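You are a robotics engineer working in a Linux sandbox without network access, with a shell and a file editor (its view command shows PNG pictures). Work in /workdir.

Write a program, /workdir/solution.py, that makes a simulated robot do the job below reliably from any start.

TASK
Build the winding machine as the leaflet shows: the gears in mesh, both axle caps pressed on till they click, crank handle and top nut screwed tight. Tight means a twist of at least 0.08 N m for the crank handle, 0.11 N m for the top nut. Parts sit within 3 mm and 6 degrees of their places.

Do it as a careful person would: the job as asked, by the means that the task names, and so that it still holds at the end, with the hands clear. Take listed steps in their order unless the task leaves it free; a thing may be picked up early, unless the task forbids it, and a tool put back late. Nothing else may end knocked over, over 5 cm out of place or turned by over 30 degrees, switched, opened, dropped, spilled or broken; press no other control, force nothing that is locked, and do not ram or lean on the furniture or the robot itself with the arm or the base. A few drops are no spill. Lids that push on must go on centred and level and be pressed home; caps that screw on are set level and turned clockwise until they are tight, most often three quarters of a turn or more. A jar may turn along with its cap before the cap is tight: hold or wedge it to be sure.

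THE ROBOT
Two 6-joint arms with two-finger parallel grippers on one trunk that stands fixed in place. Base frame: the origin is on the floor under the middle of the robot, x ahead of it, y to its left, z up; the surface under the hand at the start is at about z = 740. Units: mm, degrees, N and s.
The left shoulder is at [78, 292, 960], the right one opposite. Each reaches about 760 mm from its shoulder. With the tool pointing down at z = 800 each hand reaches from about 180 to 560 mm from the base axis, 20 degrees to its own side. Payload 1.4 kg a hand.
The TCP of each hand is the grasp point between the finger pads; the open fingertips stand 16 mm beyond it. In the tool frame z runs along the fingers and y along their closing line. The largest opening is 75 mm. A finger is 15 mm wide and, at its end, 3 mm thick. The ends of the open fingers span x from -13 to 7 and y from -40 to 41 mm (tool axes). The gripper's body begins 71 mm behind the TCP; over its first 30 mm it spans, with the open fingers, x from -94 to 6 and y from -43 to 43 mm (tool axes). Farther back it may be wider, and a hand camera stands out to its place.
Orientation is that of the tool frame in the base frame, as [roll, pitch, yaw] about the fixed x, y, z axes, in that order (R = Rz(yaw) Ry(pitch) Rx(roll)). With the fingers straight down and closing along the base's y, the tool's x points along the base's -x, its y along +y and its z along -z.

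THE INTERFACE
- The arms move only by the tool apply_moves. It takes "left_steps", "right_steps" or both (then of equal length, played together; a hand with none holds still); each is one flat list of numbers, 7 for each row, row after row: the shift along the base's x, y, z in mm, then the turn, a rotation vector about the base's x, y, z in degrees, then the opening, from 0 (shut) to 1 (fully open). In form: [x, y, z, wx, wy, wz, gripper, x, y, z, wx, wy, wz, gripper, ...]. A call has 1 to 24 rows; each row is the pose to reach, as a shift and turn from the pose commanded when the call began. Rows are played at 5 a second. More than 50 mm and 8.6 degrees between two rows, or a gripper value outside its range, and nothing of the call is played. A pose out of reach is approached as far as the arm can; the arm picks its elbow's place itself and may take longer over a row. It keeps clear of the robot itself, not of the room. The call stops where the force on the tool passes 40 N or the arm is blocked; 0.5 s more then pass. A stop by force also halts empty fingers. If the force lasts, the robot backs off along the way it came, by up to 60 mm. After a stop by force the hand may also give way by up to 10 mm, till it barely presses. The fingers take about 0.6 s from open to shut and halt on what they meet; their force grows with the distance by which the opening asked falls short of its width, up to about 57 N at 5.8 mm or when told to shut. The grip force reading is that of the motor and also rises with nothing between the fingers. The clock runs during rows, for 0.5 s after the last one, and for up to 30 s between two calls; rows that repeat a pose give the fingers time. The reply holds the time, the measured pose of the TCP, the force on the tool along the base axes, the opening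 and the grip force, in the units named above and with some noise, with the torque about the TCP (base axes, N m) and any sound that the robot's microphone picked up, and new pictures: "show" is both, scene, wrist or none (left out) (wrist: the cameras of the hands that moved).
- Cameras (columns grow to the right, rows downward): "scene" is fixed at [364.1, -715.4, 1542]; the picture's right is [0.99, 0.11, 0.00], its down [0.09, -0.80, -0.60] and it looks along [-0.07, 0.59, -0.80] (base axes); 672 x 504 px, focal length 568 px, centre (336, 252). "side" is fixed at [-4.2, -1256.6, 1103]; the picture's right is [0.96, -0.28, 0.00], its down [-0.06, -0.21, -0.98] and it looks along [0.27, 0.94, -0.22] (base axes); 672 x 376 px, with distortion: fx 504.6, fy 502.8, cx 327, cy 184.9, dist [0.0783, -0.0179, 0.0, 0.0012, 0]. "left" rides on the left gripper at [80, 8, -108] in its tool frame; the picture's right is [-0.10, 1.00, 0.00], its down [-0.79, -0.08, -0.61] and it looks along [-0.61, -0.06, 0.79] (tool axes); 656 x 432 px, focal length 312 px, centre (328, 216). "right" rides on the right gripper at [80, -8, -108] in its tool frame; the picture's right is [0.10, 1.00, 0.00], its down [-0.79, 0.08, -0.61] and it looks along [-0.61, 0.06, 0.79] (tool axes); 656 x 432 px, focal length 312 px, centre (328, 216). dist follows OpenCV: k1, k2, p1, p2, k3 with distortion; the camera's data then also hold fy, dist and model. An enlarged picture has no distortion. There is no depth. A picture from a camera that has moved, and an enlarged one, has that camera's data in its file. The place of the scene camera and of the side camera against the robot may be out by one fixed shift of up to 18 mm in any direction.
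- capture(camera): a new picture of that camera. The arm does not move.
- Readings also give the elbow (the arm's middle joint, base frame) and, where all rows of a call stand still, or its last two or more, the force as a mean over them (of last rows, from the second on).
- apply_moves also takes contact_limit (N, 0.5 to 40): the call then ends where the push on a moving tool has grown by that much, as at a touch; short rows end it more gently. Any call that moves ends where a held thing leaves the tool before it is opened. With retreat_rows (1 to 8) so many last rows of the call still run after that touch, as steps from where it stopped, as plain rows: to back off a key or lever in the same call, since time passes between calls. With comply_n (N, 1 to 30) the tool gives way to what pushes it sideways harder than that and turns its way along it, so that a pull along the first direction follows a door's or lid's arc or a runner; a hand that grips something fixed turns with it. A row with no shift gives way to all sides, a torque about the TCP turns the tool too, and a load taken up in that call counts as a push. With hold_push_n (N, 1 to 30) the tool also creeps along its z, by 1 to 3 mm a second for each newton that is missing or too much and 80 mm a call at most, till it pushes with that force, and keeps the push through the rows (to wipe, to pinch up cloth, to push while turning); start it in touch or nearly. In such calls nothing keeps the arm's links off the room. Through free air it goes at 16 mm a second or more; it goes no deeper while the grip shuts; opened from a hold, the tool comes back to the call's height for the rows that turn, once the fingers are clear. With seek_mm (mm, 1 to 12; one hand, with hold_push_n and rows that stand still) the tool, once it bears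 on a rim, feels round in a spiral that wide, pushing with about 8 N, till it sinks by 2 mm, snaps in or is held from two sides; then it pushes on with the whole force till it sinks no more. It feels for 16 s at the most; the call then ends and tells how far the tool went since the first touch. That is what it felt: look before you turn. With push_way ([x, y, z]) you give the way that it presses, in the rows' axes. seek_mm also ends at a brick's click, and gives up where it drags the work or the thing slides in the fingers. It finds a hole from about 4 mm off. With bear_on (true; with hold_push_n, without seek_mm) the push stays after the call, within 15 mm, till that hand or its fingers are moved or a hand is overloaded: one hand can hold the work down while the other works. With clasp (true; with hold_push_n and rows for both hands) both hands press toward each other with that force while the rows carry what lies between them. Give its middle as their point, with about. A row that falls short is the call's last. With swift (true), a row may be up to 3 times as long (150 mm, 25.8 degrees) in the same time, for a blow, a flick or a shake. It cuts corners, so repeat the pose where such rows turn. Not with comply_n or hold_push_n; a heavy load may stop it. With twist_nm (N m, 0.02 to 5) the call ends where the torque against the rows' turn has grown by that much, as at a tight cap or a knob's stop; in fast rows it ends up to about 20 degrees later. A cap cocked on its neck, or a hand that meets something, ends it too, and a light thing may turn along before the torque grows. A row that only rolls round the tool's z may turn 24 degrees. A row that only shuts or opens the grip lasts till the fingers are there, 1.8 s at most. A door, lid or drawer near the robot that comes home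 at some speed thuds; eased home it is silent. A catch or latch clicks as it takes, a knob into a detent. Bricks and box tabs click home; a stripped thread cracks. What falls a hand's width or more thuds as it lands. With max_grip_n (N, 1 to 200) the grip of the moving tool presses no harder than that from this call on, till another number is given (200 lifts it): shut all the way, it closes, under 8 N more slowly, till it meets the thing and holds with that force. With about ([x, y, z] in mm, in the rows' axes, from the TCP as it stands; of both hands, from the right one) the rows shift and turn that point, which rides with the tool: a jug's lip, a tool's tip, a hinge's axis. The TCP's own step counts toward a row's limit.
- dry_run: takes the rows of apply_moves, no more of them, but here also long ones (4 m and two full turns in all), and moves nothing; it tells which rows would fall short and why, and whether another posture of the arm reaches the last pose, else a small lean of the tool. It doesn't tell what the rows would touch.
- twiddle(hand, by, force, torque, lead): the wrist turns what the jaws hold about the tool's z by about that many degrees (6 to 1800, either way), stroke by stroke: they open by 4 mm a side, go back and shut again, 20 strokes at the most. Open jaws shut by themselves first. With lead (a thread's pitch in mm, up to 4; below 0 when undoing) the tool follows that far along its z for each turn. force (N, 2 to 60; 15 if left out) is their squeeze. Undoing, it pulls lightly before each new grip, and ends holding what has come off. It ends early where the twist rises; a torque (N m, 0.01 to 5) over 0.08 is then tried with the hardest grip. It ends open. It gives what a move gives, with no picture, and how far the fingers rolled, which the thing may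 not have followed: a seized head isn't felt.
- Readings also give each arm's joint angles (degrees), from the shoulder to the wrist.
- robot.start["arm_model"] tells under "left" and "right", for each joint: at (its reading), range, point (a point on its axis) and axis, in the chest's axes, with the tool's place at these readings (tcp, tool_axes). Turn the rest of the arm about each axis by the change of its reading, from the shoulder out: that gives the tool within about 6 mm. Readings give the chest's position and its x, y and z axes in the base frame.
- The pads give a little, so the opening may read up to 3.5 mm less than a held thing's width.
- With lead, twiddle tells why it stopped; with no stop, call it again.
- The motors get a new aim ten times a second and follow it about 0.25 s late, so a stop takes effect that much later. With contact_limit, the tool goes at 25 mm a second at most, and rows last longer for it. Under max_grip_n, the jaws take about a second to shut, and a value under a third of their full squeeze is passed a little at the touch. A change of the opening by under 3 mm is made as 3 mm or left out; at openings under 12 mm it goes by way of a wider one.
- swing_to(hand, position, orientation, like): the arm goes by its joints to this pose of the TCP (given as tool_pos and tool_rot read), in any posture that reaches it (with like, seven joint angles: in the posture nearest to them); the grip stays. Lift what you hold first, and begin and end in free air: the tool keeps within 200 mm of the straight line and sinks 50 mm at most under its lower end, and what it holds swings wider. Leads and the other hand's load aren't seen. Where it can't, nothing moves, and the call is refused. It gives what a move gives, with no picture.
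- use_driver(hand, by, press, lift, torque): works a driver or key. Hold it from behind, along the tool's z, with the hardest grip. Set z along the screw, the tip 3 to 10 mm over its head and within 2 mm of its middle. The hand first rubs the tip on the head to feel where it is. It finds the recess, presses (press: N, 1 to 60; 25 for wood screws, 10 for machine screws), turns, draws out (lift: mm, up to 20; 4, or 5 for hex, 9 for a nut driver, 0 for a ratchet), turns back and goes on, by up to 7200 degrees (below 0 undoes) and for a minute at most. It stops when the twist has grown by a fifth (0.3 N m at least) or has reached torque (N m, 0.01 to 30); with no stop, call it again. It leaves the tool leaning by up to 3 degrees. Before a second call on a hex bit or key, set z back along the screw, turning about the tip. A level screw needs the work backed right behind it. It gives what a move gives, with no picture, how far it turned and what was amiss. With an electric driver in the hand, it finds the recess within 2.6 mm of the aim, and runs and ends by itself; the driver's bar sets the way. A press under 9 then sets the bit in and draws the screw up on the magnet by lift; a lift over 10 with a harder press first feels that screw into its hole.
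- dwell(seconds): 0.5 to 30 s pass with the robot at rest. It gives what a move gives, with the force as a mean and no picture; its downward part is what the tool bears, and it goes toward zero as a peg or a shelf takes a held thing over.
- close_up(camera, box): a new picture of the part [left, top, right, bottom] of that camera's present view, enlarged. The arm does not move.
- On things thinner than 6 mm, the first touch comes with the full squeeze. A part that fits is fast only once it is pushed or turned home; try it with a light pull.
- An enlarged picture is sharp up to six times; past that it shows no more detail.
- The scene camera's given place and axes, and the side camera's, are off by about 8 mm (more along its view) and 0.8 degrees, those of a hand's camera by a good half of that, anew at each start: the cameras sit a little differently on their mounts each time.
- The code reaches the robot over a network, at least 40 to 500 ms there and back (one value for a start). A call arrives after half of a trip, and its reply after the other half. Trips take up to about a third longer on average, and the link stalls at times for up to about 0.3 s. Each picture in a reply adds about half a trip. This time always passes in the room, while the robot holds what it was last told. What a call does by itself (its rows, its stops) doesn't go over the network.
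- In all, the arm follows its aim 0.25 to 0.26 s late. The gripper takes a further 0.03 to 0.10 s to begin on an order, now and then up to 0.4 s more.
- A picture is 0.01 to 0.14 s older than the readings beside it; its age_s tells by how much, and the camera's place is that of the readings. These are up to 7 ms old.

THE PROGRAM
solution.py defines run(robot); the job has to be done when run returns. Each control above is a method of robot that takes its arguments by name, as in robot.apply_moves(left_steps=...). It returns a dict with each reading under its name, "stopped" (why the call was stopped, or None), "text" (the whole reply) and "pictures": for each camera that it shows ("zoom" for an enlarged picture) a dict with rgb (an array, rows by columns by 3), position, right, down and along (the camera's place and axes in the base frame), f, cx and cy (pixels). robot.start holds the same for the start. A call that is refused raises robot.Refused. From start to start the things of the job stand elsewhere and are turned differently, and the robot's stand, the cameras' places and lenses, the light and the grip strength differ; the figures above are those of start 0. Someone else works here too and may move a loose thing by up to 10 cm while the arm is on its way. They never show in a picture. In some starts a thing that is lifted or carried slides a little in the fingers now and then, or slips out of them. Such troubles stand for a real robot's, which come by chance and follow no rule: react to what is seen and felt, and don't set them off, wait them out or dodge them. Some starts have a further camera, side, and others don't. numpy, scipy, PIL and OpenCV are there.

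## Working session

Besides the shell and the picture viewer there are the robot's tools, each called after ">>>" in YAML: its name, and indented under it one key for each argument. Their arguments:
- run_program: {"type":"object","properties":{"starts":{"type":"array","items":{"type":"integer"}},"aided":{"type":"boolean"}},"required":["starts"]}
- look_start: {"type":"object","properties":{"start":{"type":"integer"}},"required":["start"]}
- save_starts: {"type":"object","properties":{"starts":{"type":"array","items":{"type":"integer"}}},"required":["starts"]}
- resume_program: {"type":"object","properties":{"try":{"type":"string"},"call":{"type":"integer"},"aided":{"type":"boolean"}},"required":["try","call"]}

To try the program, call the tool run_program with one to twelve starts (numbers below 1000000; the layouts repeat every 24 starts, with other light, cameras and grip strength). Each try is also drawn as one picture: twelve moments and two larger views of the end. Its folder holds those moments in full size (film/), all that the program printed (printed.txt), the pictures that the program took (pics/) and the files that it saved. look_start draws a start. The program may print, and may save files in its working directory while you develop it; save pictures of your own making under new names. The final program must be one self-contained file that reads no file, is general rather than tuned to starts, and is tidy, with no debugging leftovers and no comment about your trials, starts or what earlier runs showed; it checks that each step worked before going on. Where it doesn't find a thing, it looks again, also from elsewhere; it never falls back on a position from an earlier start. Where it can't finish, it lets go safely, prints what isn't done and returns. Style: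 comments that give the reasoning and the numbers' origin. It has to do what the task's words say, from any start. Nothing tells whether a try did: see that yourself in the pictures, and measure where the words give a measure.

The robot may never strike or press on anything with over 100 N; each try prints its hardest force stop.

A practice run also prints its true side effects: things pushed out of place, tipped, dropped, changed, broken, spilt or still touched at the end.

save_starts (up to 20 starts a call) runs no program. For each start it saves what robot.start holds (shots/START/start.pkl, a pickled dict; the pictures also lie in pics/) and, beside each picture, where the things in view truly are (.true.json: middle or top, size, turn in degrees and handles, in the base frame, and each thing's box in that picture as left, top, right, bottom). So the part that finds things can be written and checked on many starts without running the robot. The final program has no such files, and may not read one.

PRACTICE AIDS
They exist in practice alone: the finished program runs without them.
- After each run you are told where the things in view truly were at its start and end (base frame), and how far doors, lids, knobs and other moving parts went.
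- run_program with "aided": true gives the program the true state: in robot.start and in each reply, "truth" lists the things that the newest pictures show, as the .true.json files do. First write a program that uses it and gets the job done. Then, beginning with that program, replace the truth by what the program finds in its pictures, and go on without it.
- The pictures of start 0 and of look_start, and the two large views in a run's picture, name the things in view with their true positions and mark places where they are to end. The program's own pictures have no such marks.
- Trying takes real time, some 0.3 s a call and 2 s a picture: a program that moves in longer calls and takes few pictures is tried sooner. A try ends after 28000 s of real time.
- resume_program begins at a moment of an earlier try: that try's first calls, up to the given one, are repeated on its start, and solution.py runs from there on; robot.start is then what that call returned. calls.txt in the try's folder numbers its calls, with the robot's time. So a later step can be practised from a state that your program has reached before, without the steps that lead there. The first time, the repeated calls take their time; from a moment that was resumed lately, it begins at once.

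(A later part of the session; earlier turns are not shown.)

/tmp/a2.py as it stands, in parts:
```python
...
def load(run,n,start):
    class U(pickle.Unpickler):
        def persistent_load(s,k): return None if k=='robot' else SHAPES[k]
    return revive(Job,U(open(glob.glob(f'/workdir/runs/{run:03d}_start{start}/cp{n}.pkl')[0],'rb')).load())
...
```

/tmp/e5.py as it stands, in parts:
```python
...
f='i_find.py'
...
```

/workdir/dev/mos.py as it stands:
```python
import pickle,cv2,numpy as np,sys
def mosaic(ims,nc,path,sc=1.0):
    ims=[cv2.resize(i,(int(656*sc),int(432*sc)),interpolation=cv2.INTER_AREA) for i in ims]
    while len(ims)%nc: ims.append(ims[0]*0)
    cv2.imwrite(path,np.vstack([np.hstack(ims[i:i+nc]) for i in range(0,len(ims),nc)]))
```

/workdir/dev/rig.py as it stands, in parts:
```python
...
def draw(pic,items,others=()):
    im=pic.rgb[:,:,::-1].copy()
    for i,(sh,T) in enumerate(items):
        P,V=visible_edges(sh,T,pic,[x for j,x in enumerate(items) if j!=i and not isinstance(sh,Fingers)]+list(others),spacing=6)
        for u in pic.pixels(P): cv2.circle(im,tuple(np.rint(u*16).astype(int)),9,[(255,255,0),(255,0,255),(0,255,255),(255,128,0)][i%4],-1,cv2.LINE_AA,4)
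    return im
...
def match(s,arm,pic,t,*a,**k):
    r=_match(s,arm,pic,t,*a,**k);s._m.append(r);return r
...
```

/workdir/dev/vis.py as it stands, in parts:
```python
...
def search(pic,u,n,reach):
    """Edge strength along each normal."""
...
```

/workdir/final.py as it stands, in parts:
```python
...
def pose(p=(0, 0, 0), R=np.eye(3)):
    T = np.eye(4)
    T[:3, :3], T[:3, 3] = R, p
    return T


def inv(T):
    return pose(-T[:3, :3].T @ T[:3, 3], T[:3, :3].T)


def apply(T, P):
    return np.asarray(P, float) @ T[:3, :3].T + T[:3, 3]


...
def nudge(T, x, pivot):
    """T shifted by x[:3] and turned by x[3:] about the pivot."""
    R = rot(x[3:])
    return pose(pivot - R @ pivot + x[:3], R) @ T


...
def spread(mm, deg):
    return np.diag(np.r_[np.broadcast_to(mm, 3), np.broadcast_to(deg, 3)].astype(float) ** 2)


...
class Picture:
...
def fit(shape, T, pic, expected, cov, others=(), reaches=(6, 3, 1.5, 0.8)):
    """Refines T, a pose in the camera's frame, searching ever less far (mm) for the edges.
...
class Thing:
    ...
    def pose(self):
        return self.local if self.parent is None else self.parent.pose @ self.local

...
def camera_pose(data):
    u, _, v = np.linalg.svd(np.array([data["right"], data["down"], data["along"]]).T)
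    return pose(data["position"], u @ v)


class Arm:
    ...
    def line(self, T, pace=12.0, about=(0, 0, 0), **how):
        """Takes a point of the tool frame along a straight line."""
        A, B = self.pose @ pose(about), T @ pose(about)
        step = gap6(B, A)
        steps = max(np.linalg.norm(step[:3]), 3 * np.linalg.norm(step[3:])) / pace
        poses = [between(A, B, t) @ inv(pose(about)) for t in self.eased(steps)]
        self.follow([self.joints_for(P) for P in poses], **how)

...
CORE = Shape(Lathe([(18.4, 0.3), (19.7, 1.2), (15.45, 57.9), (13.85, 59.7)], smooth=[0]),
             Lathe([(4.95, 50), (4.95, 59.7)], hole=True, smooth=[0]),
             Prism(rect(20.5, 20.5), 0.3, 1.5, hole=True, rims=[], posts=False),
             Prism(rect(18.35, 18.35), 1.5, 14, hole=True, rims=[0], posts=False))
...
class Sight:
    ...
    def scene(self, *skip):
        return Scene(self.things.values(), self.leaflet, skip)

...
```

```bash
cd /workdir; cat src/l_run.py; cat tr.sh l.sh mm.py build.py
```

```text
from k_job import *

# ---------------------------------------------------------------- the whole job, and what to do when a step fails


class Job(Steps):
    def __init__(self, robot):
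        super().__init__(robot)
        self.fast, self.turned, self.tight_strokes = set(), collections.Counter(), 0
        # What may end a step and is worth another attempt; a degenerate fit makes the filter's algebra fail.
        self.mishaps = Trouble, robot.Refused, np.linalg.LinAlgError
        spindle, idler, large = (self.things[name + " gear"] for name in ("spindle", "idler", "large"))
        screwing = dict(window=(0, -2, -4))
        # In the leaflet's order: part, seat, how it is put there, and how it is made fast.
        self.steps = [
            ("spindle gear", Seat(self.on_base(TALL_X, WASHER), (5, 40, 80, 145)), self.put_spindle, None),
            ("idler gear", self.meshing(IDLER, IDLER_X, spindle), self.put_gear, None),
            ("large gear", self.meshing(LARGE, LARGE_X, idler), self.put_gear, None),
            ("first cap", Seat(self.on_base(IDLER_X, DECK + 24.5), (0, 15, 35)), self.put_cap, self.fasten_cap),
            ("second cap", Seat(self.on_base(LARGE_X, DECK + 24.5), (0, 15, 35)), self.put_cap, self.fasten_cap),
            ("yarn plate", Seat(self.on_spindle(40.3), (6, 40, 105), quarters, carrier=spindle), self.put_plate, None),
            ("winding core", Seat(self.on_spindle(56.3), (0, 40, 88), window=(-5, -2, 0, 2, 5), carrier=spindle),
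             self.put_core, None),
            ("top nut", Seat(self.on_base(TALL_X, DECK + 118), (5, 20, 40), **screwing),
             self.put_nut, self.tighten_nut),
            ("crank handle", Seat(lambda: pose(apply(large.pose, [CRANK, 0, 2]), self.base.pose[:3, :3]), (4, 20, 40),
                                  carrier=large, **screwing), self.put_handle, self.tighten_handle),
            ("yarn guide", Seat(self.on_base(SOCKET_X, DECK - 15), (7, 20, 35),
                                lambda yaw: np.where(yaw % 180, np.inf, 0)), self.put_guide, None)]

    def holder(self):
        return next((arm for arm in self.arms.values() if arm.held), None)

    def lift_off(self, arm, seat):
        """A held part that is fast or jammed on its axle is left there, a loose one lifted off."""
        try:
            if self.engaged(arm.held) <= 0 or self.lifts(arm):
                return self.lift(arm, self.engaged(arm.held) + 30)
        except Stopped:
            if self.engaged(arm.held) <= 0:
                raise
        self.leave(arm, seat, self.engaged(arm.held) + 30)

    def free_hands(self, seat):
        """Gets both hands out of whatever they touch."""
        for arm in self.arms.values():
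            part, arm.watching = arm.held, None
            arm.sync()
            if part and part.parent is not arm:
                arm.held = None
            elif part and arm.gap < 8:
                part.hand_to(None, spread(0, 0))
                arm.held, part.known = None, False
        for arm in sorted(self.arms.values(), key=lambda a: a.held is not None):
            if arm.held:
                self.lift_off(arm, seat)
                continue
            arm.grip(min(max(arm.gap, 30) + OPEN, 75))
            if arm.pose[2, 2] > -0.5:
                arm.line(backed(arm.pose, 12), 6, free=False)
            self.lift(arm, np.clip(ABOVE_ALL - arm.pose[2, 3], 10, 80))

    def recover(self, part, seat, regrip):
        self.free_hands(seat)
        holder = self.holder()
        if holder and not any(self.look(holder, part, doubt) for doubt in (SLID, 9 * SLID)):
            regrip = True
        arm = self.other(holder) if holder else self.arms["left" if self.base.mid[1] > 0 else "right"]
        self.find_slab(arm, self.base, *self.base.pose[:2, 3])
        if holder:
            self.park(arm)
            if regrip:
                self.set_down(holder, seat)
                self.calibrate(holder)
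        elif part.parent is self.base or not part.known:
            last = part.pose
            if not self.at_seat(arm, part, seat):
                part.put(last, spread(1, 1))
                part.known = False
                self.fast.discard(part)

    def at_seat(self, arm, part, seat):
        """Looks whether a part that has left the hand is on its axle; the handle, anywhere round the large gear."""
        gear, point = self.things["large gear"], apply(seat(), [0, 0, max(seat.rises) / 2])
        past = [t for t in self.things.values() if t.parent is self.base and t is not part]
        for eye in arm, self.other(arm):
            self.park(self.other(eye))
            if not self.view(eye, point, 300, -40 * SIDE[eye.hand], 25, past) or not self.look(eye, self.base, SHOVED):
                continue
            if part.shape is HANDLE:
                places = [gear.pose @ spin(yaw) @ pose([CRANK, 0, 4]) for yaw in range(0, 360, 6)]
            else:
                places = [raised(seat(), z) for z in range(0, max(seat.rises) - 10, 4)]
            pic, score = self.pick(eye, part, places, spread(1.5, (1.5, 1.5, max(part.shape.period / 3, 1))))
            if score > 0.52 and self.measure(eye, pic, part):
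                if part.shape is HANDLE:
                    gear.local = gear.local @ spin(heading(self.offset(part, gear.pose)))
                self.height(eye, part, seat, heading((inv(seat()) @ part.pose)[:3, 0]), self.offset(part, seat())[2])
                return True
        return False

    def prepare(self):
        for _ in range(3):
            try:
                return self.survey()
            except self.mishaps as trouble:
                print(f"While looking round: {trouble}.")
                self.free_hands(None)
        raise Trouble("the table could not be surveyed")

    def build(self, name, seat, put, fasten):
        part = self.things[name]

        def placed():
            return part.parent is self.base and (fasten or self.offset(part, seat())[2] < HOME)

        for attempt in range(10):
            try:
                self.wary = attempt > 0
                if attempt:
                    self.recover(part, seat, attempt % 2 == 0)
                if seat.carrier and not placed() and not self.holder():
                    self.see_gear(seat.carrier)
                if not placed():
                    put(self.holder() or self.obtain(part, seat), seat)
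                if fasten and part not in self.fast:
                    fasten(part, seat)
                if placed() and (not fasten or part in self.fast):
                    return
                print(f"The {name} is not home yet.")
            except self.mishaps as trouble:
                print(f"At the {name}: {trouble}.")
        raise Trouble(f"the {name} could not be fitted")

    def retire(self, seat):
        """Leaves both hands empty and clear. With a seat, the step there was broken off."""
        if seat:
            with contextlib.suppress(*self.mishaps):
                self.free_hands(seat)
        for arm in self.arms.values():
            for _ in range(3):
                with contextlib.suppress(*self.mishaps):
                    if arm.held:
                        self.set_down(arm, seat)
                    self.park(arm)
                    break


def run(robot):
    job = Job(robot)
    left = list(job.steps)
    try:
        job.prepare()
        while left:
            job.build(*left[0])
            left.pop(0)
    except job.mishaps as trouble:
        print(f"Giving up, since {trouble}. Not done: {', '.join(step[0] for step in left)}.")
    job.retire(left[0][1] if left else None)
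    if not left:
        print("The winding machine is built.")
#!/bin/bash
for d in /workdir/runs/$(printf %03d $1)_start${2:-*}; do echo "--- ${d##*_}: $(grep -c 'ALL DONE' $d/log.txt)"; grep "^TROUBLE\|^=====\|not home\|thud\|crack" $d/log.txt | awk '/^=====/{c=$2" "$3;next}{print substr(c,1,9)"|"$0}' | sed "s/', '/ /g; s/TROUBLE //; s/:[0-9]*//g; s/ __init__//; s/ follow.*//; s/stopped in row [0-9]* ([a-z]* hand)//" | cut -c1-${W:-135} | head -${N:-9}; done
#!/bin/bash
# compact log: l.sh RUN_START [from-pattern] [width]
d=/workdir/runs/$(printf %03d ${1%_*})_start${1#*_}
sed -n "/${2:-.}/,\$p" $d/log.txt | grep -v "sc 0.[5-9]\|^tries\|^rect\|^flips\|^insert\|^At the\| clasp \| find \|^FOLLOW\|^Traceback\|^  File\|^    [a-z]" | grep -v '^    [ ~a-z^]*[~^]' | sed "s/', '/ /g; s/the commanded pose is now the measured one//" | cut -c1-${3:-170}
import sys,glob,cv2,numpy as np;sys.path.insert(0,'/workdir/dev')
from mos import mosaic
fs=[]
for a in sys.argv[1:]:
    r,s,n=a.split('_');fs+=sorted(glob.glob(f'/workdir/runs/{int(r):03d}_start{s}/d{int(n[:4] if n[:4].isdigit() else "".join(c for c in n if c.isdigit())):04d}{"".join(c for c in n if c.isalpha())}*.jpg'))[-1:]
ims=[cv2.imread(f) for f in fs]
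mosaic([np.clip(i*max(min(2.2,110/i.mean()),1),0,255).astype('uint8') for i in ims],min(3,len(fs)) if len(fs)!=4 else 2,'/workdir/v/m.jpg',.72 if len(fs)>4 else .9)
"""joins src/*.py into one file; debug prints (single quotes) are dropped"""
import glob,re,sys
out=[]
for f in sorted(glob.glob('/workdir/src/?_*.py')):
    lines=[l for l in open(f).read().split('\n') if not re.match(r'from [a-z]_\w+ import \*',l) and not l.strip().startswith("print('")]
    out.append('\n'.join(lines).strip('\n'))
text='\n\n\n'.join(out)+'\n'
open(sys.argv[1] if sys.argv[1:] else '/workdir/final.py','w').write(text)
print(len(text.split('\n')),'lines;','long:',[i+1 for i,l in enumerate(text.split('\n')) if len(l)>120])
compile(text,'x','exec')
```

```bash
cd /workdir; ls runs/052_start58 | head -30; ls runs/052_start58 | wc -l; grep -n "winding core" runs/052_start58/log.txt | head -30; cat /tmp/a2.py; cat dev/sol_full.py | head -50
```

```text
calls.txt
cp138.pkl
cp218.pkl
cp272.pkl
cp341.pkl
cp399.pkl
cp492.pkl
cp65.pkl
d0003gers.jpg
d0006gers.jpg
d0008over.jpg
d0010over.jpg
d0011base.jpg
d0013base.jpg
d0015base.jpg
d0017base.jpg
d0019base.jpg
d0021over.jpg
d0022oard.jpg
d0025base.jpg
d0027base.jpg
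d0029base.jpg
d0031base.jpg
d0033over.jpg
d0034oard.jpg
d0036uide.jpg
d0038over.jpg
d0039nut.jpg
d0041over.jpg
d0042late.jpg
702
42: 65 find winding core -> 
345:===== winding core
349: 500 find winding core -> 
353: 513 clasp left winding core 35.0 -> 
355: 516 take left winding core 35.0 -> 1.00
361:TROUBLE 636 the winding core is not to be seen ['build:125', 'obtain:221', 'find:322']
362:At the winding core: the winding core is not to be seen.
372:TROUBLE 760 the winding core is not to be seen ['build:125', 'obtain:221', 'find:322']
373:At the winding core: the winding core is not to be seen.
383:TROUBLE 887 the winding core is not to be seen ['build:125', 'obtain:221', 'find:322']
384:At the winding core: the winding core is not to be seen.
395:TROUBLE 1014 the winding core is not to be seen ['build:125', 'obtain:221', 'find:322']
396:At the winding core: the winding core is not to be seen.
406:TROUBLE 1140 the winding core is not to be seen ['build:125', 'obtain:221', 'find:322']
407:At the winding core: the winding core is not to be seen.
417:TROUBLE 1267 the winding core is not to be seen ['build:125', 'obtain:221', 'find:322']
418:At the winding core: the winding core is not to be seen.
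428:TROUBLE 1394 the winding core is not to be seen ['build:125', 'obtain:221', 'find:322']
429:At the winding core: the winding core is not to be seen.
441:TROUBLE 1520 the winding core is not to be seen ['build:125', 'obtain:221', 'find:322']
442:At the winding core: the winding core is not to be seen.
451:TROUBLE 1645 the winding core is not to be seen ['build:125', 'obtain:221', 'find:322']
452:At the winding core: the winding core is not to be seen.
464:TROUBLE 1773 the winding core is not to be seen ['build:125', 'obtain:221', 'find:322']
465:At the winding core: the winding core is not to be seen.
466:TROUBLE 1773 the winding core could not be fitted ['build:133']
479:a_math.Trouble: the winding core could not be fitted
import sys,pickle;sys.path.insert(0,'/workdir/dev')
from rig import *
class R:
    start={};Refused=Exception
def load(run,n,start):
    class U(pickle.Unpickler):
        def persistent_load(s,k): return None if k=='robot' else SHAPES[k]
    return revive(Job,U(open(glob.glob(f'/workdir/runs/{run:03d}_start{start}/cp{n}.pkl')[0],'rb')).load())
if __name__=='__main__':
    w=load(49,703,17);part=w.things['crank handle'];print(part.pose.round(2),part.mid)
    scene=w.scene(part);arm=w.arms['right']
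    for nm,(G,width) in (('side',side_grips(HANDLE)[0]),('len',lengthwise(HANDLE))):
        Ts=part.pose@G;k=(Ts[:,2,2]<-0.3)&(askew(Ts)<3);Ts=Ts[k];gap=width+14
        print(nm,len(Ts),'headroom',np.sort(scene.headroom(Ts,gap))[-5:],'leeway ok',(leeway(arm.solve(Ts))>5).sum())
        Ts=scene.lifted(Ts,gap,3.5)
        for T in Ts:
            h=scene.headroom(T[None],gap)[0];l=leeway(arm.solve(T))
            if h>-12 and l>-10: print(T[:3,3],T[:3,2],T[:3,1],f'{h:.1f} {l:.1f}',[round(scene.headroom(approach(T,m)[None],gap)[0],1) for m in (18,35)],round(leeway(arm.solve(approach(T,35))),1))
import sys;sys.path.insert(0,'/workdir/dev')
from rig import *
trace(Carry,'take','hand_over','set_down','clasp','find','bring','enter','ease','lower','leave')
trace(Arm,'rub')
W=[None];_pull=Arm.pull;_see=Hands.see
def yaw(a,b): t=W[0].robot.truth;return wrap(t[a]['yaw']-t[b]['yaw'])
def pull(s,*a):
    r=_pull(s,*a);w=W[0]
    if w.turned[w.things['crank handle']]>1300: s.robot.close_up(camera=s.hand,box=[0,0,656,432]);print('rel',yaw('crank handle','large gear'))
    return r
def see(s,arm,t,*a):
    _see(s,arm,t,*a)
    if t.shape is NUT and s.turned[t]>0: print('nutyaw',s.turned[t],yaw('top nut','base'))
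Arm.pull=pull;Hands.see=see
@guarded
def run(robot):
    w=W[0]=Job(Bot(robot))
    try: w.prepare()
    finally: mark(w);compare(w)
    whole(w)
    w.retire(None);print('ALL DONE')
```

```bash
cd /workdir; sed -n 345,372p runs/052_start58/log.txt | cut -c1-220; ls runs/052_start58/d05[0-6]*; grep -n "tries" runs/052_start58/printed.txt | sed -n 10,30p | cut -c1-220
```

```text
===== winding core
   496 r base     f481 sc 0.86 d [-1.6 -0.   0.1 -0.  -0.1 -0.1] 0.2s
   497 r dle gear f1284 sc 0.76 d [ 0.2  0.1  0.  -0.1  0.2 -0.1] 1.2s
   500 l ing core f1266 sc 0.61 d [ 0.9 -2.8 -3.6  0.3  0.1  0.2] 0.2s
 500 find winding core -> 
   504 l ing core f861 sc 0.59 0.58 d [-2.6 -0.5  1.1  0.  -0.1 -0.1] 0.5s
   507 l ing core f842 sc 0.62 0.62 d [0.2 0.  0.1 0.  0.  0. ] 0.3s
   509 l ing core f770 sc 0.64 0.64 d [-0.  -0.2  0.1  0.   0.   0. ] 0.4s
 513 clasp left winding core 35.0 -> 
   516 l ing core f746 sc 0.72 0.72 d [ 0.   0.5  0.3 -0.1 -0.1 -0.1] 0.4s
 516 take left winding core 35.0 -> 1.00
spots [5.6] [356.03   8.01 777.64]
   519 l ing core f778 sc 0.70 0.71 d [ 0.   0.   0.1 -0.   0.   0. ] 0.4s
 526 set_down left -> 
tries [('g core', 94, 0.27, 234, np.float64(0.73)), ('g core', 12, 0.26, 265, np.float64(0.59)), (' guide', 90, 0.34, 187, np.float64(0.56)), ('g core', 0, 0.23, 259, np.float64(0.55))]
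tries [('g core', 94, 0.31, 307, np.float64(0.69))]
TROUBLE 636 the winding core is not to be seen ['build:125', 'obtain:221', 'find:322']
At the winding core: the winding core is not to be seen.
rect base 0.59302884 [ 520. -108.] 0.0
flips [(0.25, 0.01), (0.78, 0.78)]
   645 r base     f541 sc 0.84 d [-0.1  0.2 -0.4 -0.1  0.   0. ] 0.8s
   647 r base     f546 sc 0.83 d [ 1.  -0.8 -0.3  0.1  0.1  0.1] 0.2s
   651 l base     f543 sc 0.81 d [ 2.4 -0.6 -0.6  0.1  0.2  0. ] 0.2s
   655 r base     f479 sc 0.88 d [-0.5 -0.4 -0.3  0.  -0.1  0. ] 0.2s
   656 r dle gear f1288 sc 0.76 d [ 0.1 -0.  -0.1 -0.1 -0.1  0.1] 1.2s
tries [('g core', 94, 0.29, 261, np.float64(0.69)), ('g core', 12, 0.24, 236, np.float64(0.58)), ('g core', 0, 0.23, 245, np.float64(0.57))]
tries [('g core', 94, 0.31, 311, np.float64(0.84))]
TROUBLE 760 the winding core is not to be seen ['build:125', 'obtain:221', 'find:322']
runs/052_start58/d0500core.jpg
runs/052_start58/d0504core.jpg
runs/052_start58/d0507core.jpg
runs/052_start58/d0509core.jpg
runs/052_start58/d0516core.jpg
runs/052_start58/d0519core.jpg
runs/052_start58/d0531over.jpg
runs/052_start58/d0533over.jpg
runs/052_start58/d0537over.jpg
runs/052_start58/d0540over.jpg
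runs/052_start58/d0542over.jpg
runs/052_start58/d0545over.jpg
runs/052_start58/d0548over.jpg
runs/052_start58/d0551over.jpg
runs/052_start58/d0554over.jpg
runs/052_start58/d0557over.jpg
runs/052_start58/d0559over.jpg
runs/052_start58/d0562over.jpg
runs/052_start58/d0564over.jpg
runs/052_start58/d0566over.jpg
runs/052_start58/d0569over.jpg
```

```bash
cd /workdir; cat dev/rig.py
```

```text
"""practice harness: truth seeding, logging, checkpoints"""
import sys,glob,importlib;sys.path.insert(0,'/workdir/src')
top=importlib.import_module(sorted(glob.glob('/workdir/src/?_*.py'))[-1].split('/')[-1][:-3])
globals().update({k:v for k,v in vars(top).items() if not k.startswith('__')})
import pickle,time,io,traceback,g_sight,b_shape
np.set_printoptions(precision=2,suppress=True,linewidth=190)
NAMES={'machine base':'base','gear board':'right board','machine parts board':'left board','axle cap':'first cap','axle cap2':'second cap'}
def truth(r):
    d={}
    for t in r.get('truth',[]):
        n=t['name'];n=n+'2' if NAMES.get(n,n) in d else n;d[NAMES.get(n,n)]=t
    return d
class Bot:
    def __init__(s,robot,n=0): s.r=robot;s.n=n;s.start=robot.start;s.Refused=robot.Refused;s.last=robot.start;s.truth=truth(robot.start)
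    def __getattr__(s,k):
        def f(**a):
            r=getattr(s.r,k)(**a);s.n+=1
            if 'time_s' in r: s.last=r
            s.truth.update(truth(r))
            for l in r['text'].splitlines():
                if 'sound' in l or 'heard' in l or 'short' in l or 'reach' in l or 'clear' in l: print('   ##',s.n,l[:150])
            if r.get('stopped'): print('   ## stop',s.n,r['stopped'][:150])
            return r
        return f
def draw(pic,items,others=()):
    im=pic.rgb[:,:,::-1].copy()
    for i,(sh,T) in enumerate(items):
        P,V=visible_edges(sh,T,pic,[x for j,x in enumerate(items) if j!=i and not isinstance(sh,Fingers)]+list(others),spacing=6)
        for u in pic.pixels(P): cv2.circle(im,tuple(np.rint(u*16).astype(int)),9,[(255,255,0),(255,0,255),(0,255,255),(255,128,0)][i%4],-1,cv2.LINE_AA,4)
    return im
LOG=[];VERB=[1]
_match=Sight.match;_measure=Sight.measure
def match(s,arm,pic,t,*a,**k):
    r=_match(s,arm,pic,t,*a,**k);s._m.append(r);return r
def measure(s,arm,pic,t,*a,**k):
    s._m=[];T0=t.seen_from(arm.camera)[0];c=time.process_time();ok=_measure(s,arm,pic,t,*a,**k);c=time.process_time()-c
    T=t.seen_from(arm.camera)[0];d=gap6(T,T0,t.shape.mid);n=s.robot.n
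    if VERB[0]: print(f'   {n} {arm.hand[0]} {t.name[-8:]:8s} f{pic.f:.0f} sc',*[f'{m[0]:.2f}' for m in s._m],'d',np.round(d,1),f'{c:.1f}s' if ok else 'FAILED')
    cv2.imwrite(f'd{n:04d}{t.name[-4:].strip()}.jpg',draw(pic,[(t.shape,T)],s.hiders(arm,t)),[1,85])
    LOG.append(dict(n=n,name=t.name,hand=arm.hand,jpg=cv2.imencode('.jpg',pic.rgb,[1,97])[1],f=pic.f,c=pic.centre,T=T,T0=T0,cam=arm.camera.pose,gap=arm.gap,tool=inv(arm.camera.local),q=arm.q,way=arm.way,held=t.parent is arm,W=t.pose,score=max(m[0] for m in s._m),ok=ok,
       all={o.name:o.pose for o in s.things.values() if o.known}))
    s._m=[];return ok
Sight.match=match;Sight.measure=measure;Sight._m=[]
def seed(w,n,t):
    sh=KIT[n];c=np.array(t['centre']);R=rot([0,0,t['yaw']])
    if 'board' in n: c[2]=740+sh.mid[2]
    if n=="base": c[2]=740.6+sh.mid[2]
    w.things[n].put(pose(c-R@sh.mid,R),spread((1,1,.4),(1,1,1) if t['tilt']==0 else (12,12,3)) if sh not in SLABS else spread((1,1,.2),(.05,.05,.6)))
SHAPES={k:v for k,v in vars(top).items() if isinstance(v,Shape)}
class P(pickle.Pickler):
    def persistent_id(s,o):
        if isinstance(o,Bot): return 'robot'
        if isinstance(o,Shape): return next((k for k,v in SHAPES.items() if v is o),None)
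def mark(w,name=''):
    P(open(f'cp{w.robot.n}.pkl','wb')).dump({k:v for k,v in w.__dict__.items() if k!='steps'});print(f'== checkpoint {w.robot.n} {name} t={w.robot.last["time_s"]:.0f} real={time.time()-T00:.0f} cpu={time.process_time():.0f}')
def restore(cls,robot,run,n,start='*'):
    bot=Bot(robot,n)
    class U(pickle.Unpickler):
        def persistent_load(s,k): return bot if k=='robot' else SHAPES[k]
    d=U(open(glob.glob(f'/workdir/runs/{run:03d}_start{start}/cp{n}.pkl')[0],'rb')).load()
    return revive(cls,d)
def revive(cls,d):
    for a in d["arms"].values(): a.__dict__.setdefault("clicked",False)
    w=cls.__new__(cls);w.robot=None;w.__dict__.update(d);o=Steps.__init__;Steps.__init__=lambda s,r:None
    try: cls.__init__(w,w.robot or type('R',(),dict(Refused=Trouble)))
    finally: Steps.__init__=o
    w.__dict__.update(d);return w
def whole(w,first=0,last=10):
    for st in w.steps[first:last]:
        print('=====',st[0]);w.build(*st)
        try: rel(w,st[0])
        except KeyError: pass
        mark(w)
def rel(w,n):
    T=w.robot.truth;b=T['base'];t=T[n] if 'cap' not in n else min([T['first cap'],T['second cap']],key=lambda c:np.linalg.norm(w.things[n].mid-c['centre']));p=rot([0,0,-b['yaw']])@(np.array(t['centre'])-b['centre'])
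    print(f'   TRUE {n}: in base',p[:2],'foot',t['foot_top_z'][0]-761,'top',t['foot_top_z'][1]-761,'yaw',wrap(t['yaw']-b['yaw']),'tilt',t['tilt'],'base',b['centre'][:2],b['yaw'],b['tilt'])
def trace(cls,*names):
    for n in names:
        def mk(f,n):
            def g(s,*a,**k):
                r=f(s,*a,**k);print(f' {s.robot.n} {n}',*[x.name if isinstance(x,Thing) else x.hand if isinstance(x,Arm) else f'{x:.1f}' for x in a if isinstance(x,(Thing,Arm,float,int))],'->',f'{r:.2f}' if isinstance(r,(float,bool,np.bool_)) else r if isinstance(r,np.ndarray) and r.ndim==1 else '');return r
            return g
        setattr(cls,n,mk(getattr(cls,n),n))
T00=time.time()
def done(): pickle.dump(LOG,open('log.pkl','wb'))
def guarded(f):
    def run(robot):
        out=sys.stdout;sys.stdout=open('log.txt','w',buffering=1)
        try: f(robot)
        except BaseException as e:
            traceback.print_exc(file=sys.stdout);print('EXC',repr(e)[:200],[f'{x.name}:{x.lineno}' for x in traceback.extract_tb(e.__traceback__)[-5:]],file=out)
        finally: sys.stdout.flush();sys.stdout=out;done()
    return run

def layout(robot):
    from tr import things
    c=truth(robot.start)['base']['centre']
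    return min(range(20),key=lambda s:np.linalg.norm(np.subtract(things(s)['machine base']['centre'],c)))
def compare(w):
    tr=w.robot.truth;out=[]
    for n,t in w.things.items():
        if not t.known: out.append(f'{n} MISSING');continue
        c=min([tr[k] for k in tr if k==n or ('cap' in k and 'cap' in n)],key=lambda c:np.linalg.norm(t.mid-c['centre']),default=None)
        if c is None: continue
        d=t.mid-c['centre'];out.append(f"{n[-7:]} {d[0]:.0f},{d[1]:.0f},{d[2]:.0f} t{angle(t.pose[:3,2],UP):.0f}/{c['tilt']}"+(f" y{wrap(heading(t.pose[:,0])-c['yaw'],360 if t.shape is LARGE else t.shape.period):.0f}" if t.shape.period else ''))
    l=tr.get('machine leaflet')
    print('CMP',' | '.join(out),'| leaflet',w.leaflet[:2,3]-l['centre'][:2] if l and w.leaflet is not None else None)
_ov=Overview.__init__
def ov(s,pic,*a):
    _ov(s,pic,*a);im=pic.rgb[...,::-1]//2
    for k,c in dict(wood=(0,70,127),red=(0,0,127),brass=(0,127,127),green=(0,80,0),white=(127,0,127)).items(): im[s.masks[k]&s.clear]+=np.uint8(c)
    cv2.imwrite(f'd{BOT[0].n:04d}over.jpg',im)
Overview.__init__=ov
BOT=[None];_bi=Bot.__init__
def bi(s,*a): _bi(s,*a);BOT[0]=s
Bot.__init__=bi

_follow=Arm.follow
def follow(s,path,*a,**k):
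    q=s.q
    try: _follow(s,path,*a,**k)
    except Stopped as e: print('FOLLOW',s.robot.n,e,'from',q,'to',path[-1],'at',s.q,s.reply[s.hand+'_joint angles'],s.pose[:3,3],s.reply[s.hand+'_force']);raise
Arm.follow=follow

_ti=Trouble.__init__
def ti(s,*a):
    _ti(s,*a);print('TROUBLE',BOT[0] and BOT[0].n,*a,[f'{x.name}:{x.lineno}' for x in traceback.extract_stack()[:-1] if 'src' in x.filename][-6:])
Trouble.__init__=ti
```

```bash
cd /workdir; ls runs/052_start58/pics | sed -n 1,5p; ls runs/052_start58/pics | wc -l; sed -n 515,540p runs/052_start58/calls.txt | cut -c1-200; python3 mm.py 52_58_500 52_58_516 52_58_519 52_58_531 52_58_533 52_58_537
```

```text
000_left.json
000_left.png
000_right.json
000_right.png
000_scene.json
1370
515 918.5 s apply_moves
516 918.7 s close_up
517 923.1 s apply_moves
518 925.8 s apply_moves
519 926.1 s close_up
520 928.5 s apply_moves
521 930.7 s apply_moves
522 933.0 s apply_moves
523 935.4 s apply_moves
524 937.5 s apply_moves
525 939.1 s apply_moves
526 942.9 s apply_moves
527 945.1 s apply_moves
528 945.4 s close_up
529 946.9 s apply_moves
530 949.4 s apply_moves
531 949.6 s close_up
532 952.5 s apply_moves
533 952.8 s close_up
534 956.6 s apply_moves
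535 957.8 s apply_moves
536 961.1 s apply_moves
537 961.3 s close_up
538 964.8 s apply_moves
539 969.1 s apply_moves
540 969.3 s close_up
```

View /workdir/v/m.jpg

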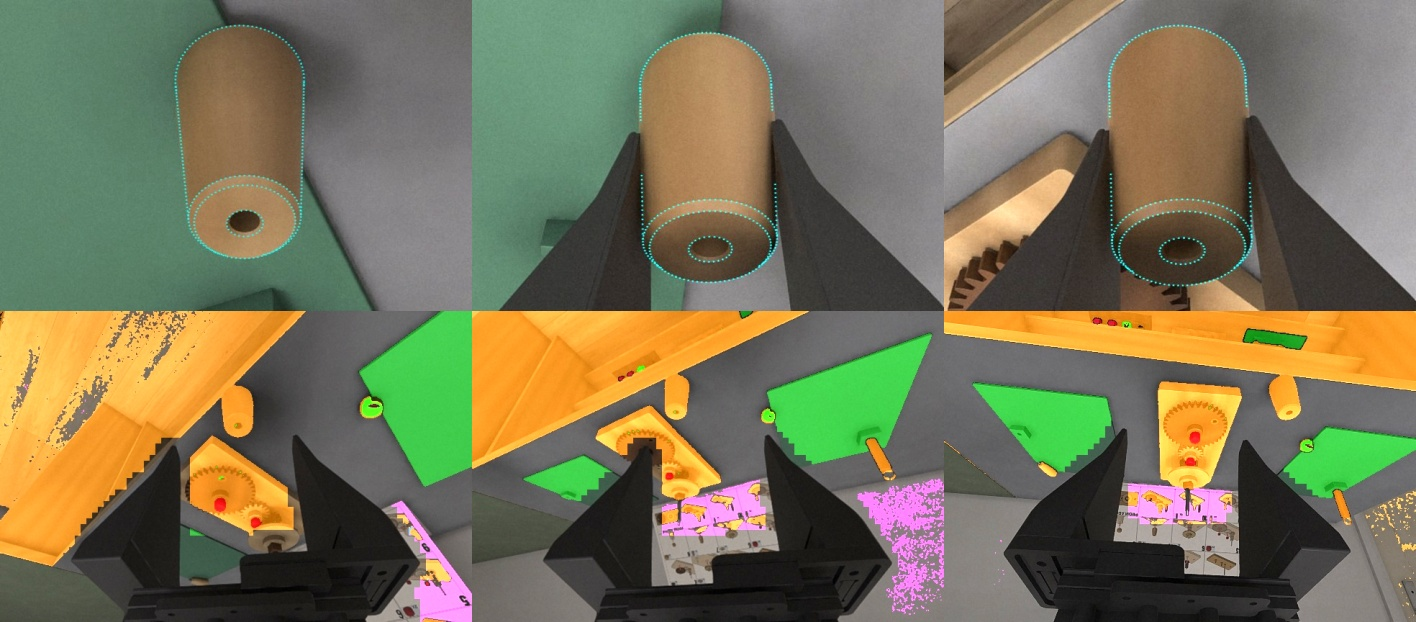

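```bash
cd /workdir; ls runs/052_start58/pics | sed -n '/^52[0-9]/p;/^53[0-9]/p'; python3 - <<'E'
import cv2,glob,numpy as np,sys
sys.path.insert(0,'dev')
from mos import mosaic
fs=sorted(glob.glob('runs/052_start58/pics/*.png'))
print(len(fs)); print([f.split('/')[-1] for f in fs[160:200]])
E
```

```text
526_zoom.json
526_zoom.png
527_zoom.json
527_zoom.png
528_zoom.json
528_zoom.png
530_zoom.json
530_zoom.png
531_zoom.json
531_zoom.png
532_zoom.json
532_zoom.png
534_zoom.json
534_zoom.png
535_zoom.json
535_zoom.png
536_zoom.json
536_zoom.png
685
['1283_zoom.png', '1286_zoom.png', '1289_zoom.png', '1290_zoom.png', '1292_zoom.png', '1297_zoom.png', '1298_zoom.png', '1302_zoom.png', '1305_zoom.png', '1310_zoom.png', '1314_zoom.png', '1316_zoom.png', '1319_zoom.png', '1322_zoom.png', '1325_zoom.png', '1328_zoom.png', '1330_zoom.png', '1333_zoom.png', '1336_zoom.png', '1338_zoom.png', '133_zoom.png', '1346_zoom.png', '1347_zoom.png', '1349_zoom.png', '134_zoom.png', '1350_zoom.png', '1353_zoom.png', '1354_zoom.png', '1357_zoom.png', '1358_zoom.png', '135_zoom.png', '1361_zoom.png', '1363_zoom.png', '1367_zoom.png', '1370_zoom.png', '1372_zoom.png', '1375_zoom.png', '1378_zoom.png', '1381_zoom.png', '1384_zoom.png']
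```

```bash
cd /workdir; cat runs/052_start58/pics/526_zoom.json; python3 - <<'E'
import glob,re
d='runs/052_start58/'
nums=sorted(int(f.split('/')[-1].split('_')[0]) for f in glob.glob(d+'pics/*_zoom.png'))
calls=[int(l.split()[0]) for l in open(d+'calls.txt') if 'close_up' in l]
print(len(nums),len(calls));m=dict(zip(calls,nums));print({k:m[k] for k in m if 515<k<545})
E
```

```text
{"position": [445.9, -40.4, 863.6], "right": [0.5429, 0.8372, 0.0663], "down": [-0.0534, -0.0444, 0.9976], "along": [0.8381, -0.5452, 0.0207], "f": 875.2, "cx": 342.3, "cy": 362.9, "age_s": 0.086}681 681
{516: 567, 519: 570, 528: 579, 531: 582, 533: 584, 537: 589, 540: 592, 542: 594}
```

```bash
cd /workdir; cat > dev/pc.py <<'E'
"""raw pictures by call number: pc.py RUN_START call call ..."""
import sys,glob,cv2,numpy as np;sys.path.insert(0,'/workdir/dev')
from mos import mosaic
r,s=sys.argv[1].split('_');d=f'/workdir/runs/{int(r):03d}_start{s}/'
nums=sorted(int(f.split('/')[-1].split('_')[0]) for f in glob.glob(d+'pics/*_zoom.png'))
calls=[int(l.split()[0]) for l in open(d+'calls.txt') if 'close_up' in l]
m=dict(zip(calls,nums));fs=[]
for a in sys.argv[2:]:
    c=min(m,key=lambda k:abs(k-int(a)));fs.append(f'{d}pics/{m[c]:03d}_zoom.png');print(c,fs[-1])
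ims=[cv2.imread(f) for f in fs]
mosaic([np.clip(i*max(min(2.2,110/i.mean()),1),0,255).astype('uint8') for i in ims],min(3,len(fs)) if len(fs)!=4 else 2,'/workdir/v/m.jpg',.72 if len(fs)>4 else .9)
E
python3 dev/pc.py 52_58 528 531 533 537
```

```text
528 /workdir/runs/052_start58/pics/579_zoom.png
531 /workdir/runs/052_start58/pics/582_zoom.png
533 /workdir/runs/052_start58/pics/584_zoom.png
537 /workdir/runs/052_start58/pics/589_zoom.png
```

View /workdir/v/m.jpg

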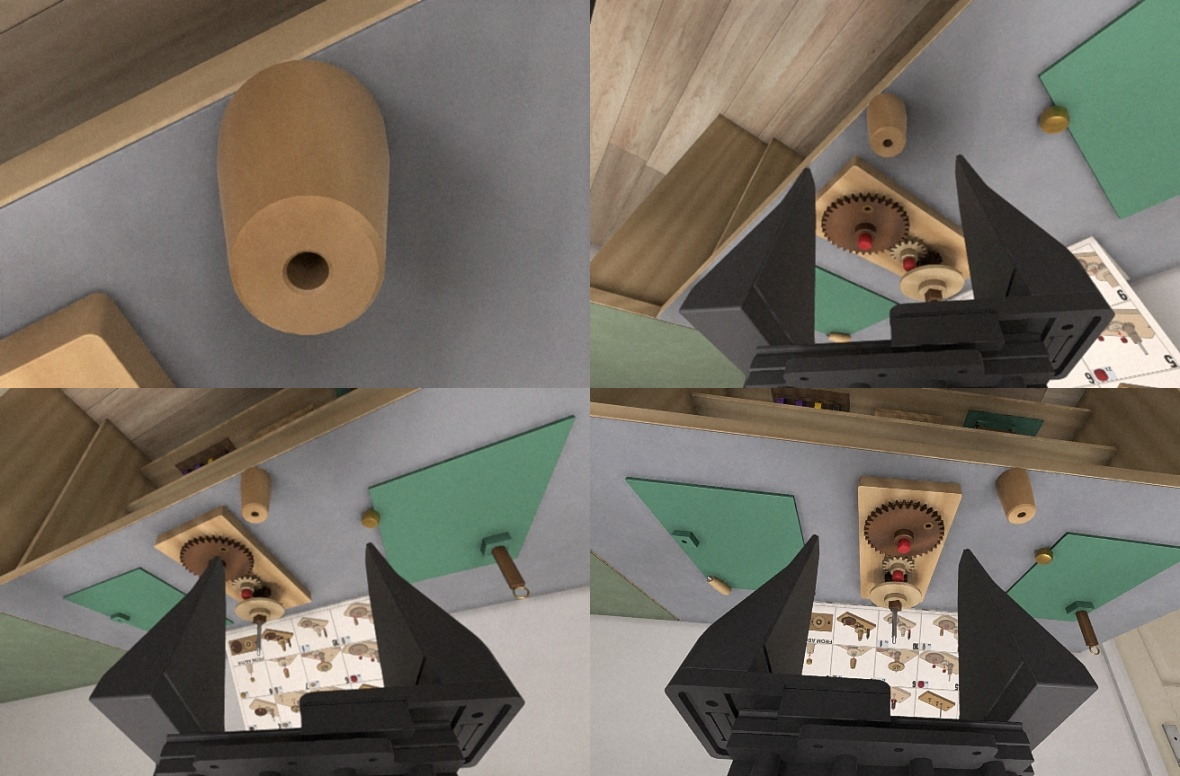

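```bash
cd /workdir; ls shots | head -30; ls shots/10 shots/10/pics; python3 - <<'E'
import json,glob,numpy as np
for s in range(20):
    f=glob.glob(f'shots/{s}/pics/*scene.true.json')[0]
    t=json.load(open(f))
    if isinstance(t,dict): t=t.get('things',t)
    d={x['name']:x for x in t}
    if s==0: print(list(d)); print(d['machine base'])
    print(s,[(n[:8],np.round(d[n]['centre'][:2]).tolist(),round(d[n]['yaw'])) for n in ('machine base','gear board','machine parts board','machine leaflet') if n in d])
E
```

```text
0
1
10
11
12
13
14
15
16
17
18
19
2
3
4
5
6
7
8
9
shots/10:
pics
start.pkl

shots/10/pics:
000_left.json
000_left.png
000_left.true.json
000_right.json
000_right.png
000_right.true.json
000_scene.json
000_scene.png
000_scene.true.json
000_side.json
000_side.png
000_side.true.json
['machine base', 'large gear', 'idler gear', 'spindle gear', 'yarn plate', 'winding core', 'yarn guide', 'axle cap', 'crank handle', 'top nut', 'machine parts board', 'gear board', 'machine leaflet']
{'name': 'machine base', 'centre': [383.0, -14.0, 816.0], 'size': [290.0, 130.0, 151.0], 'yaw': 141.0, 'tilt': 0, 'foot_top_z': [740.0, 891.0], 'box': [304, 150, 471, 275]}
0 [('machine ', [383.0, -14.0], 141), ('gear boa', [403.0, -327.0], -100), ('machine ', [377.0, 295.0], -86), ('machine ', [687.0, -78.0], -89)]
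1 [('machine ', [460.0, 65.0], 131), ('gear boa', [525.0, -227.0], -92), ('machine ', [495.0, 393.0], -94)]
2 [('machine ', [497.0, -49.0], -70), ('gear boa', [478.0, -345.0], -93), ('machine ', [460.0, 300.0], -81)]
3 [('machine ', [396.0, -107.0], -13), ('gear boa', [433.0, -370.0], -91), ('machine ', [416.0, 234.0], -92), ('machine ', [690.0, -76.0], -91)]
4 [('machine ', [430.0, -60.0], 10), ('gear boa', [466.0, -335.0], -90), ('machine ', [453.0, 309.0], -81)]
5 [('machine ', [357.0, 108.0], -7), ('gear boa', [376.0, -207.0], -94), ('machine ', [382.0, 397.0], -89), ('machine ', [636.0, 70.0], -90)]
6 [('machine ', [440.0, -132.0], 62), ('gear boa', [459.0, -424.0], -89), ('machine ', [466.0, 175.0], -90)]
7 [('machine ', [436.0, -110.0], -99), ('gear boa', [452.0, -434.0], -91), ('machine ', [460.0, 176.0], -90)]
8 [('machine ', [395.0, -118.0], -9), ('gear boa', [419.0, -362.0], -89), ('machine ', [392.0, 215.0], -80), ('machine ', [678.0, -62.0], -91)]
9 [('machine ', [390.0, -76.0], 163), ('gear boa', [419.0, -443.0], -89), ('machine ', [420.0, 183.0], -92)]
10 [('machine ', [523.0, -115.0], -178), ('gear boa', [566.0, -385.0], -90), ('machine ', [582.0, 235.0], -92)]
11 [('machine ', [377.0, -55.0], -161), ('gear boa', [424.0, -370.0], -89), ('machine ', [391.0, 242.0], -109), ('machine ', [699.0, -49.0], -90)]
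12 [('machine ', [501.0, 66.0], -160), ('gear boa', [522.0, -236.0], -88), ('machine ', [503.0, 356.0], -108)]
13 [('machine ', [384.0, -54.0], -1), ('gear boa', [395.0, -318.0], -94), ('machine ', [400.0, 256.0], -92), ('machine ', [659.0, -14.0], -89)]
14 [('machine ', [451.0, 16.0], -30), ('gear boa', [477.0, -287.0], -90), ('machine ', [424.0, 320.0], -99)]
15 [('machine ', [483.0, -14.0], -2), ('gear boa', [530.0, -373.0], -91), ('machine ', [516.0, 218.0], -97)]
16 [('machine ', [401.0, -110.0], 51), ('gear boa', [452.0, -463.0], -83), ('machine ', [471.0, 175.0], -90)]
17 [('machine ', [324.0, -83.0], -178), ('gear boa', [369.0, -371.0], -89), ('machine ', [369.0, 277.0], -85), ('machine ', [649.0, -112.0], -90)]
18 [('machine ', [368.0, 36.0], -105), ('gear boa', [407.0, -290.0], -90), ('machine ', [405.0, 349.0], -82), ('machine ', [689.0, 26.0], -90)]
19 [('machine ', [405.0, -28.0], -178), ('gear boa', [408.0, -384.0], -88), ('machine ', [400.0, 194.0], -86), ('machine ', [683.0, -111.0], -89)]
```

```bash
cd /workdir; cat > /tmp/edge.py <<'E'
import json,glob,numpy as np,cv2
tiles=[]
for s in range(20):
    im=cv2.imread(glob.glob(f'shots/{s}/pics/*scene.png')[0]);c=json.load(open(glob.glob(f'shots/{s}/pics/000_scene.json')[0]))
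    X,Y=np.meshgrid(np.arange(900,80,-5.),np.arange(750,-850,-5.),indexing='ij')
    P=np.dstack([X,Y,0*X+740])-c['position'];R=np.array([c['right'],c['down'],c['along']]);Q=P@R.T
    u=c['cx']+c['f']*Q[...,0]/Q[...,2];v=c['cy']+c['f']*Q[...,1]/Q[...,2]
    t=cv2.remap(im,np.float32(u),np.float32(v),cv2.INTER_LINEAR);t=np.clip(t*(110/t[t>0].mean()),0,255).astype('uint8')
    for x in (200,300,400): cv2.line(t,(0,(900-x)//5),(12,(900-x)//5),(0,0,255),1);cv2.line(t,(308,(900-x)//5),(320,(900-x)//5),(0,0,255),1)
    cv2.putText(t,str(s),(3,15),0,.5,(0,255,255),2);tiles.append(t)
cv2.imwrite('v/m.jpg',np.vstack([np.hstack(tiles[i:i+4]) for i in range(0,20,4)]),[1,90])
E
python3 /tmp/edge.py
```

```text
(no output)
```

View /workdir/v/m.jpg

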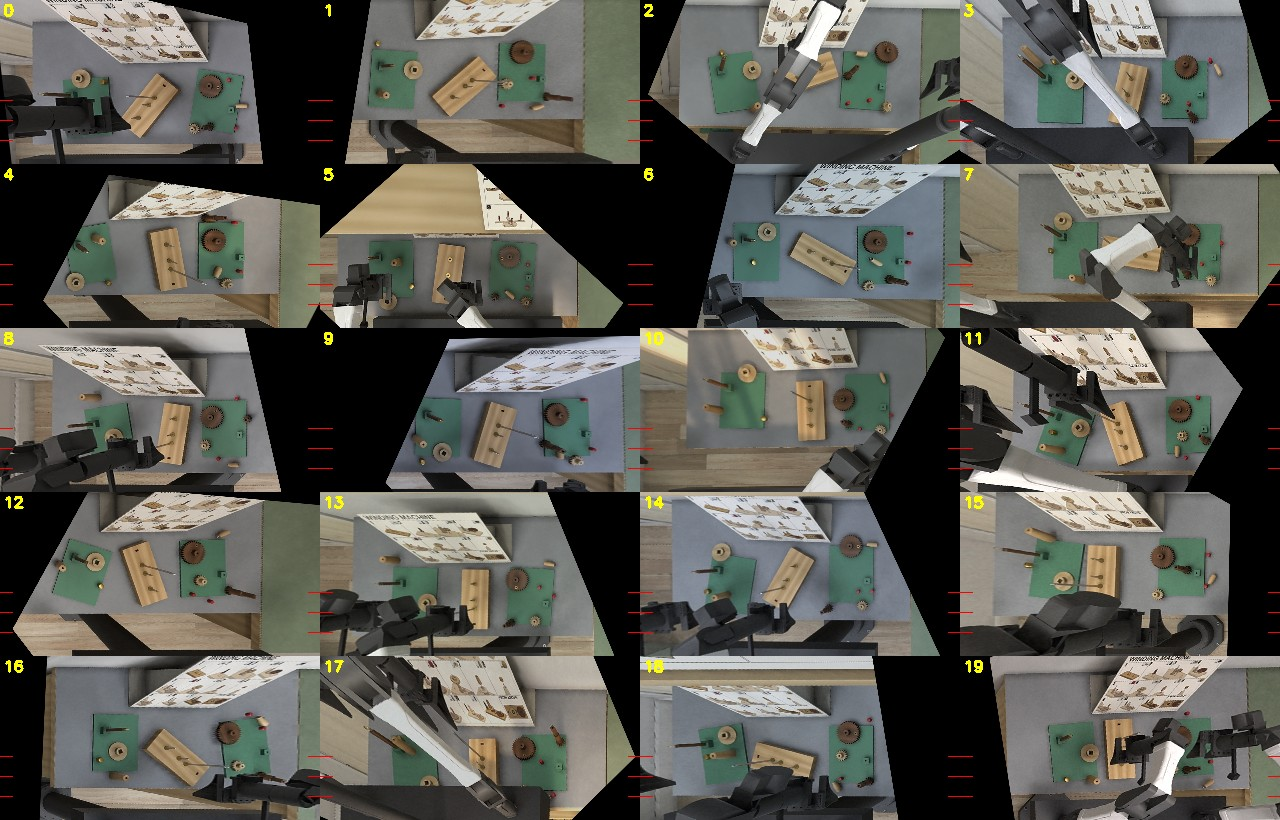

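```bash
cd /workdir; cat > /tmp/c1.py <<'E'
import sys,json,cv2;sys.path.insert(0,'/workdir/dev')
from rig import *
d='runs/052_start58/pics/579_zoom'
c=json.load(open(d+'.json'));c['rgb']=cv2.imread(d+'.png')[...,::-1].copy();pic=Picture(c)
cam=camera_pose(c)
T0=inv(cam)@pose([364,5,740]);r=np.random.default_rng(0);res=[]
for i in range(30):
    T=nudge(T0,r.normal(size=6)*[12,12,8,3,3,3],apply(T0,CORE.mid))
    f=fit(CORE,T,pic,T0,spread(30,10),(),(12,7,4,2.5,1.5,.8,.5));res.append((f[1],f[3],f[0]))
res.sort(key=lambda x:-x[0]);print([(round(a,2),b) for a,b,_ in res[:8]])
cv2.imwrite('v/m.jpg',draw(pic,[(CORE,res[0][2])]))
E
python3 /tmp/c1.py; python3 - <<'E'
import glob,re,collections,numpy as np
# first measure after a confirm: lines followed by 'find'
S=collections.defaultdict(list)
for f in glob.glob('/workdir/runs/0[45]*/log.txt'):
    L=open(f).read().split('\n')
    for a,b in zip(L,L[1:]):
        m=re.match(r' *\d+ find (.*) ->',b);k=re.search(r'sc ([\d.]+)',a)
        if m and k: S[m[1]].append(float(k[1]))
for k,v in S.items(): print(k,len(v),np.percentile(v,[0,5,25,50,90]).round(2))
E
```

```text
[(0.49, 289), (0.49, 289), (0.49, 289), (0.49, 289), (0.48, 289), (0.48, 289), (0.24, 227), (0.24, 229)]
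yarn plate 77 [0.62 0.66 0.72 0.78 0.81]
crank handle 89 [0.52 0.67 0.69 0.72 0.77]
second cap 59 [0.64 0.79 0.84 0.86 0.93]
spindle gear 72 [0.66 0.7  0.75 0.77 0.81]
idler gear 56 [0.66 0.76 0.8  0.82 0.88]
large gear 51 [0.75 0.76 0.78 0.82 0.86]
first cap 59 [0.58 0.7  0.83 0.86 0.93]
winding core 78 [0.52 0.53 0.55 0.59 0.63]
top nut 71 [0.59 0.6  0.64 0.68 0.74]
yarn guide 47 [0.67 0.79 0.83 0.88 0.92]
```

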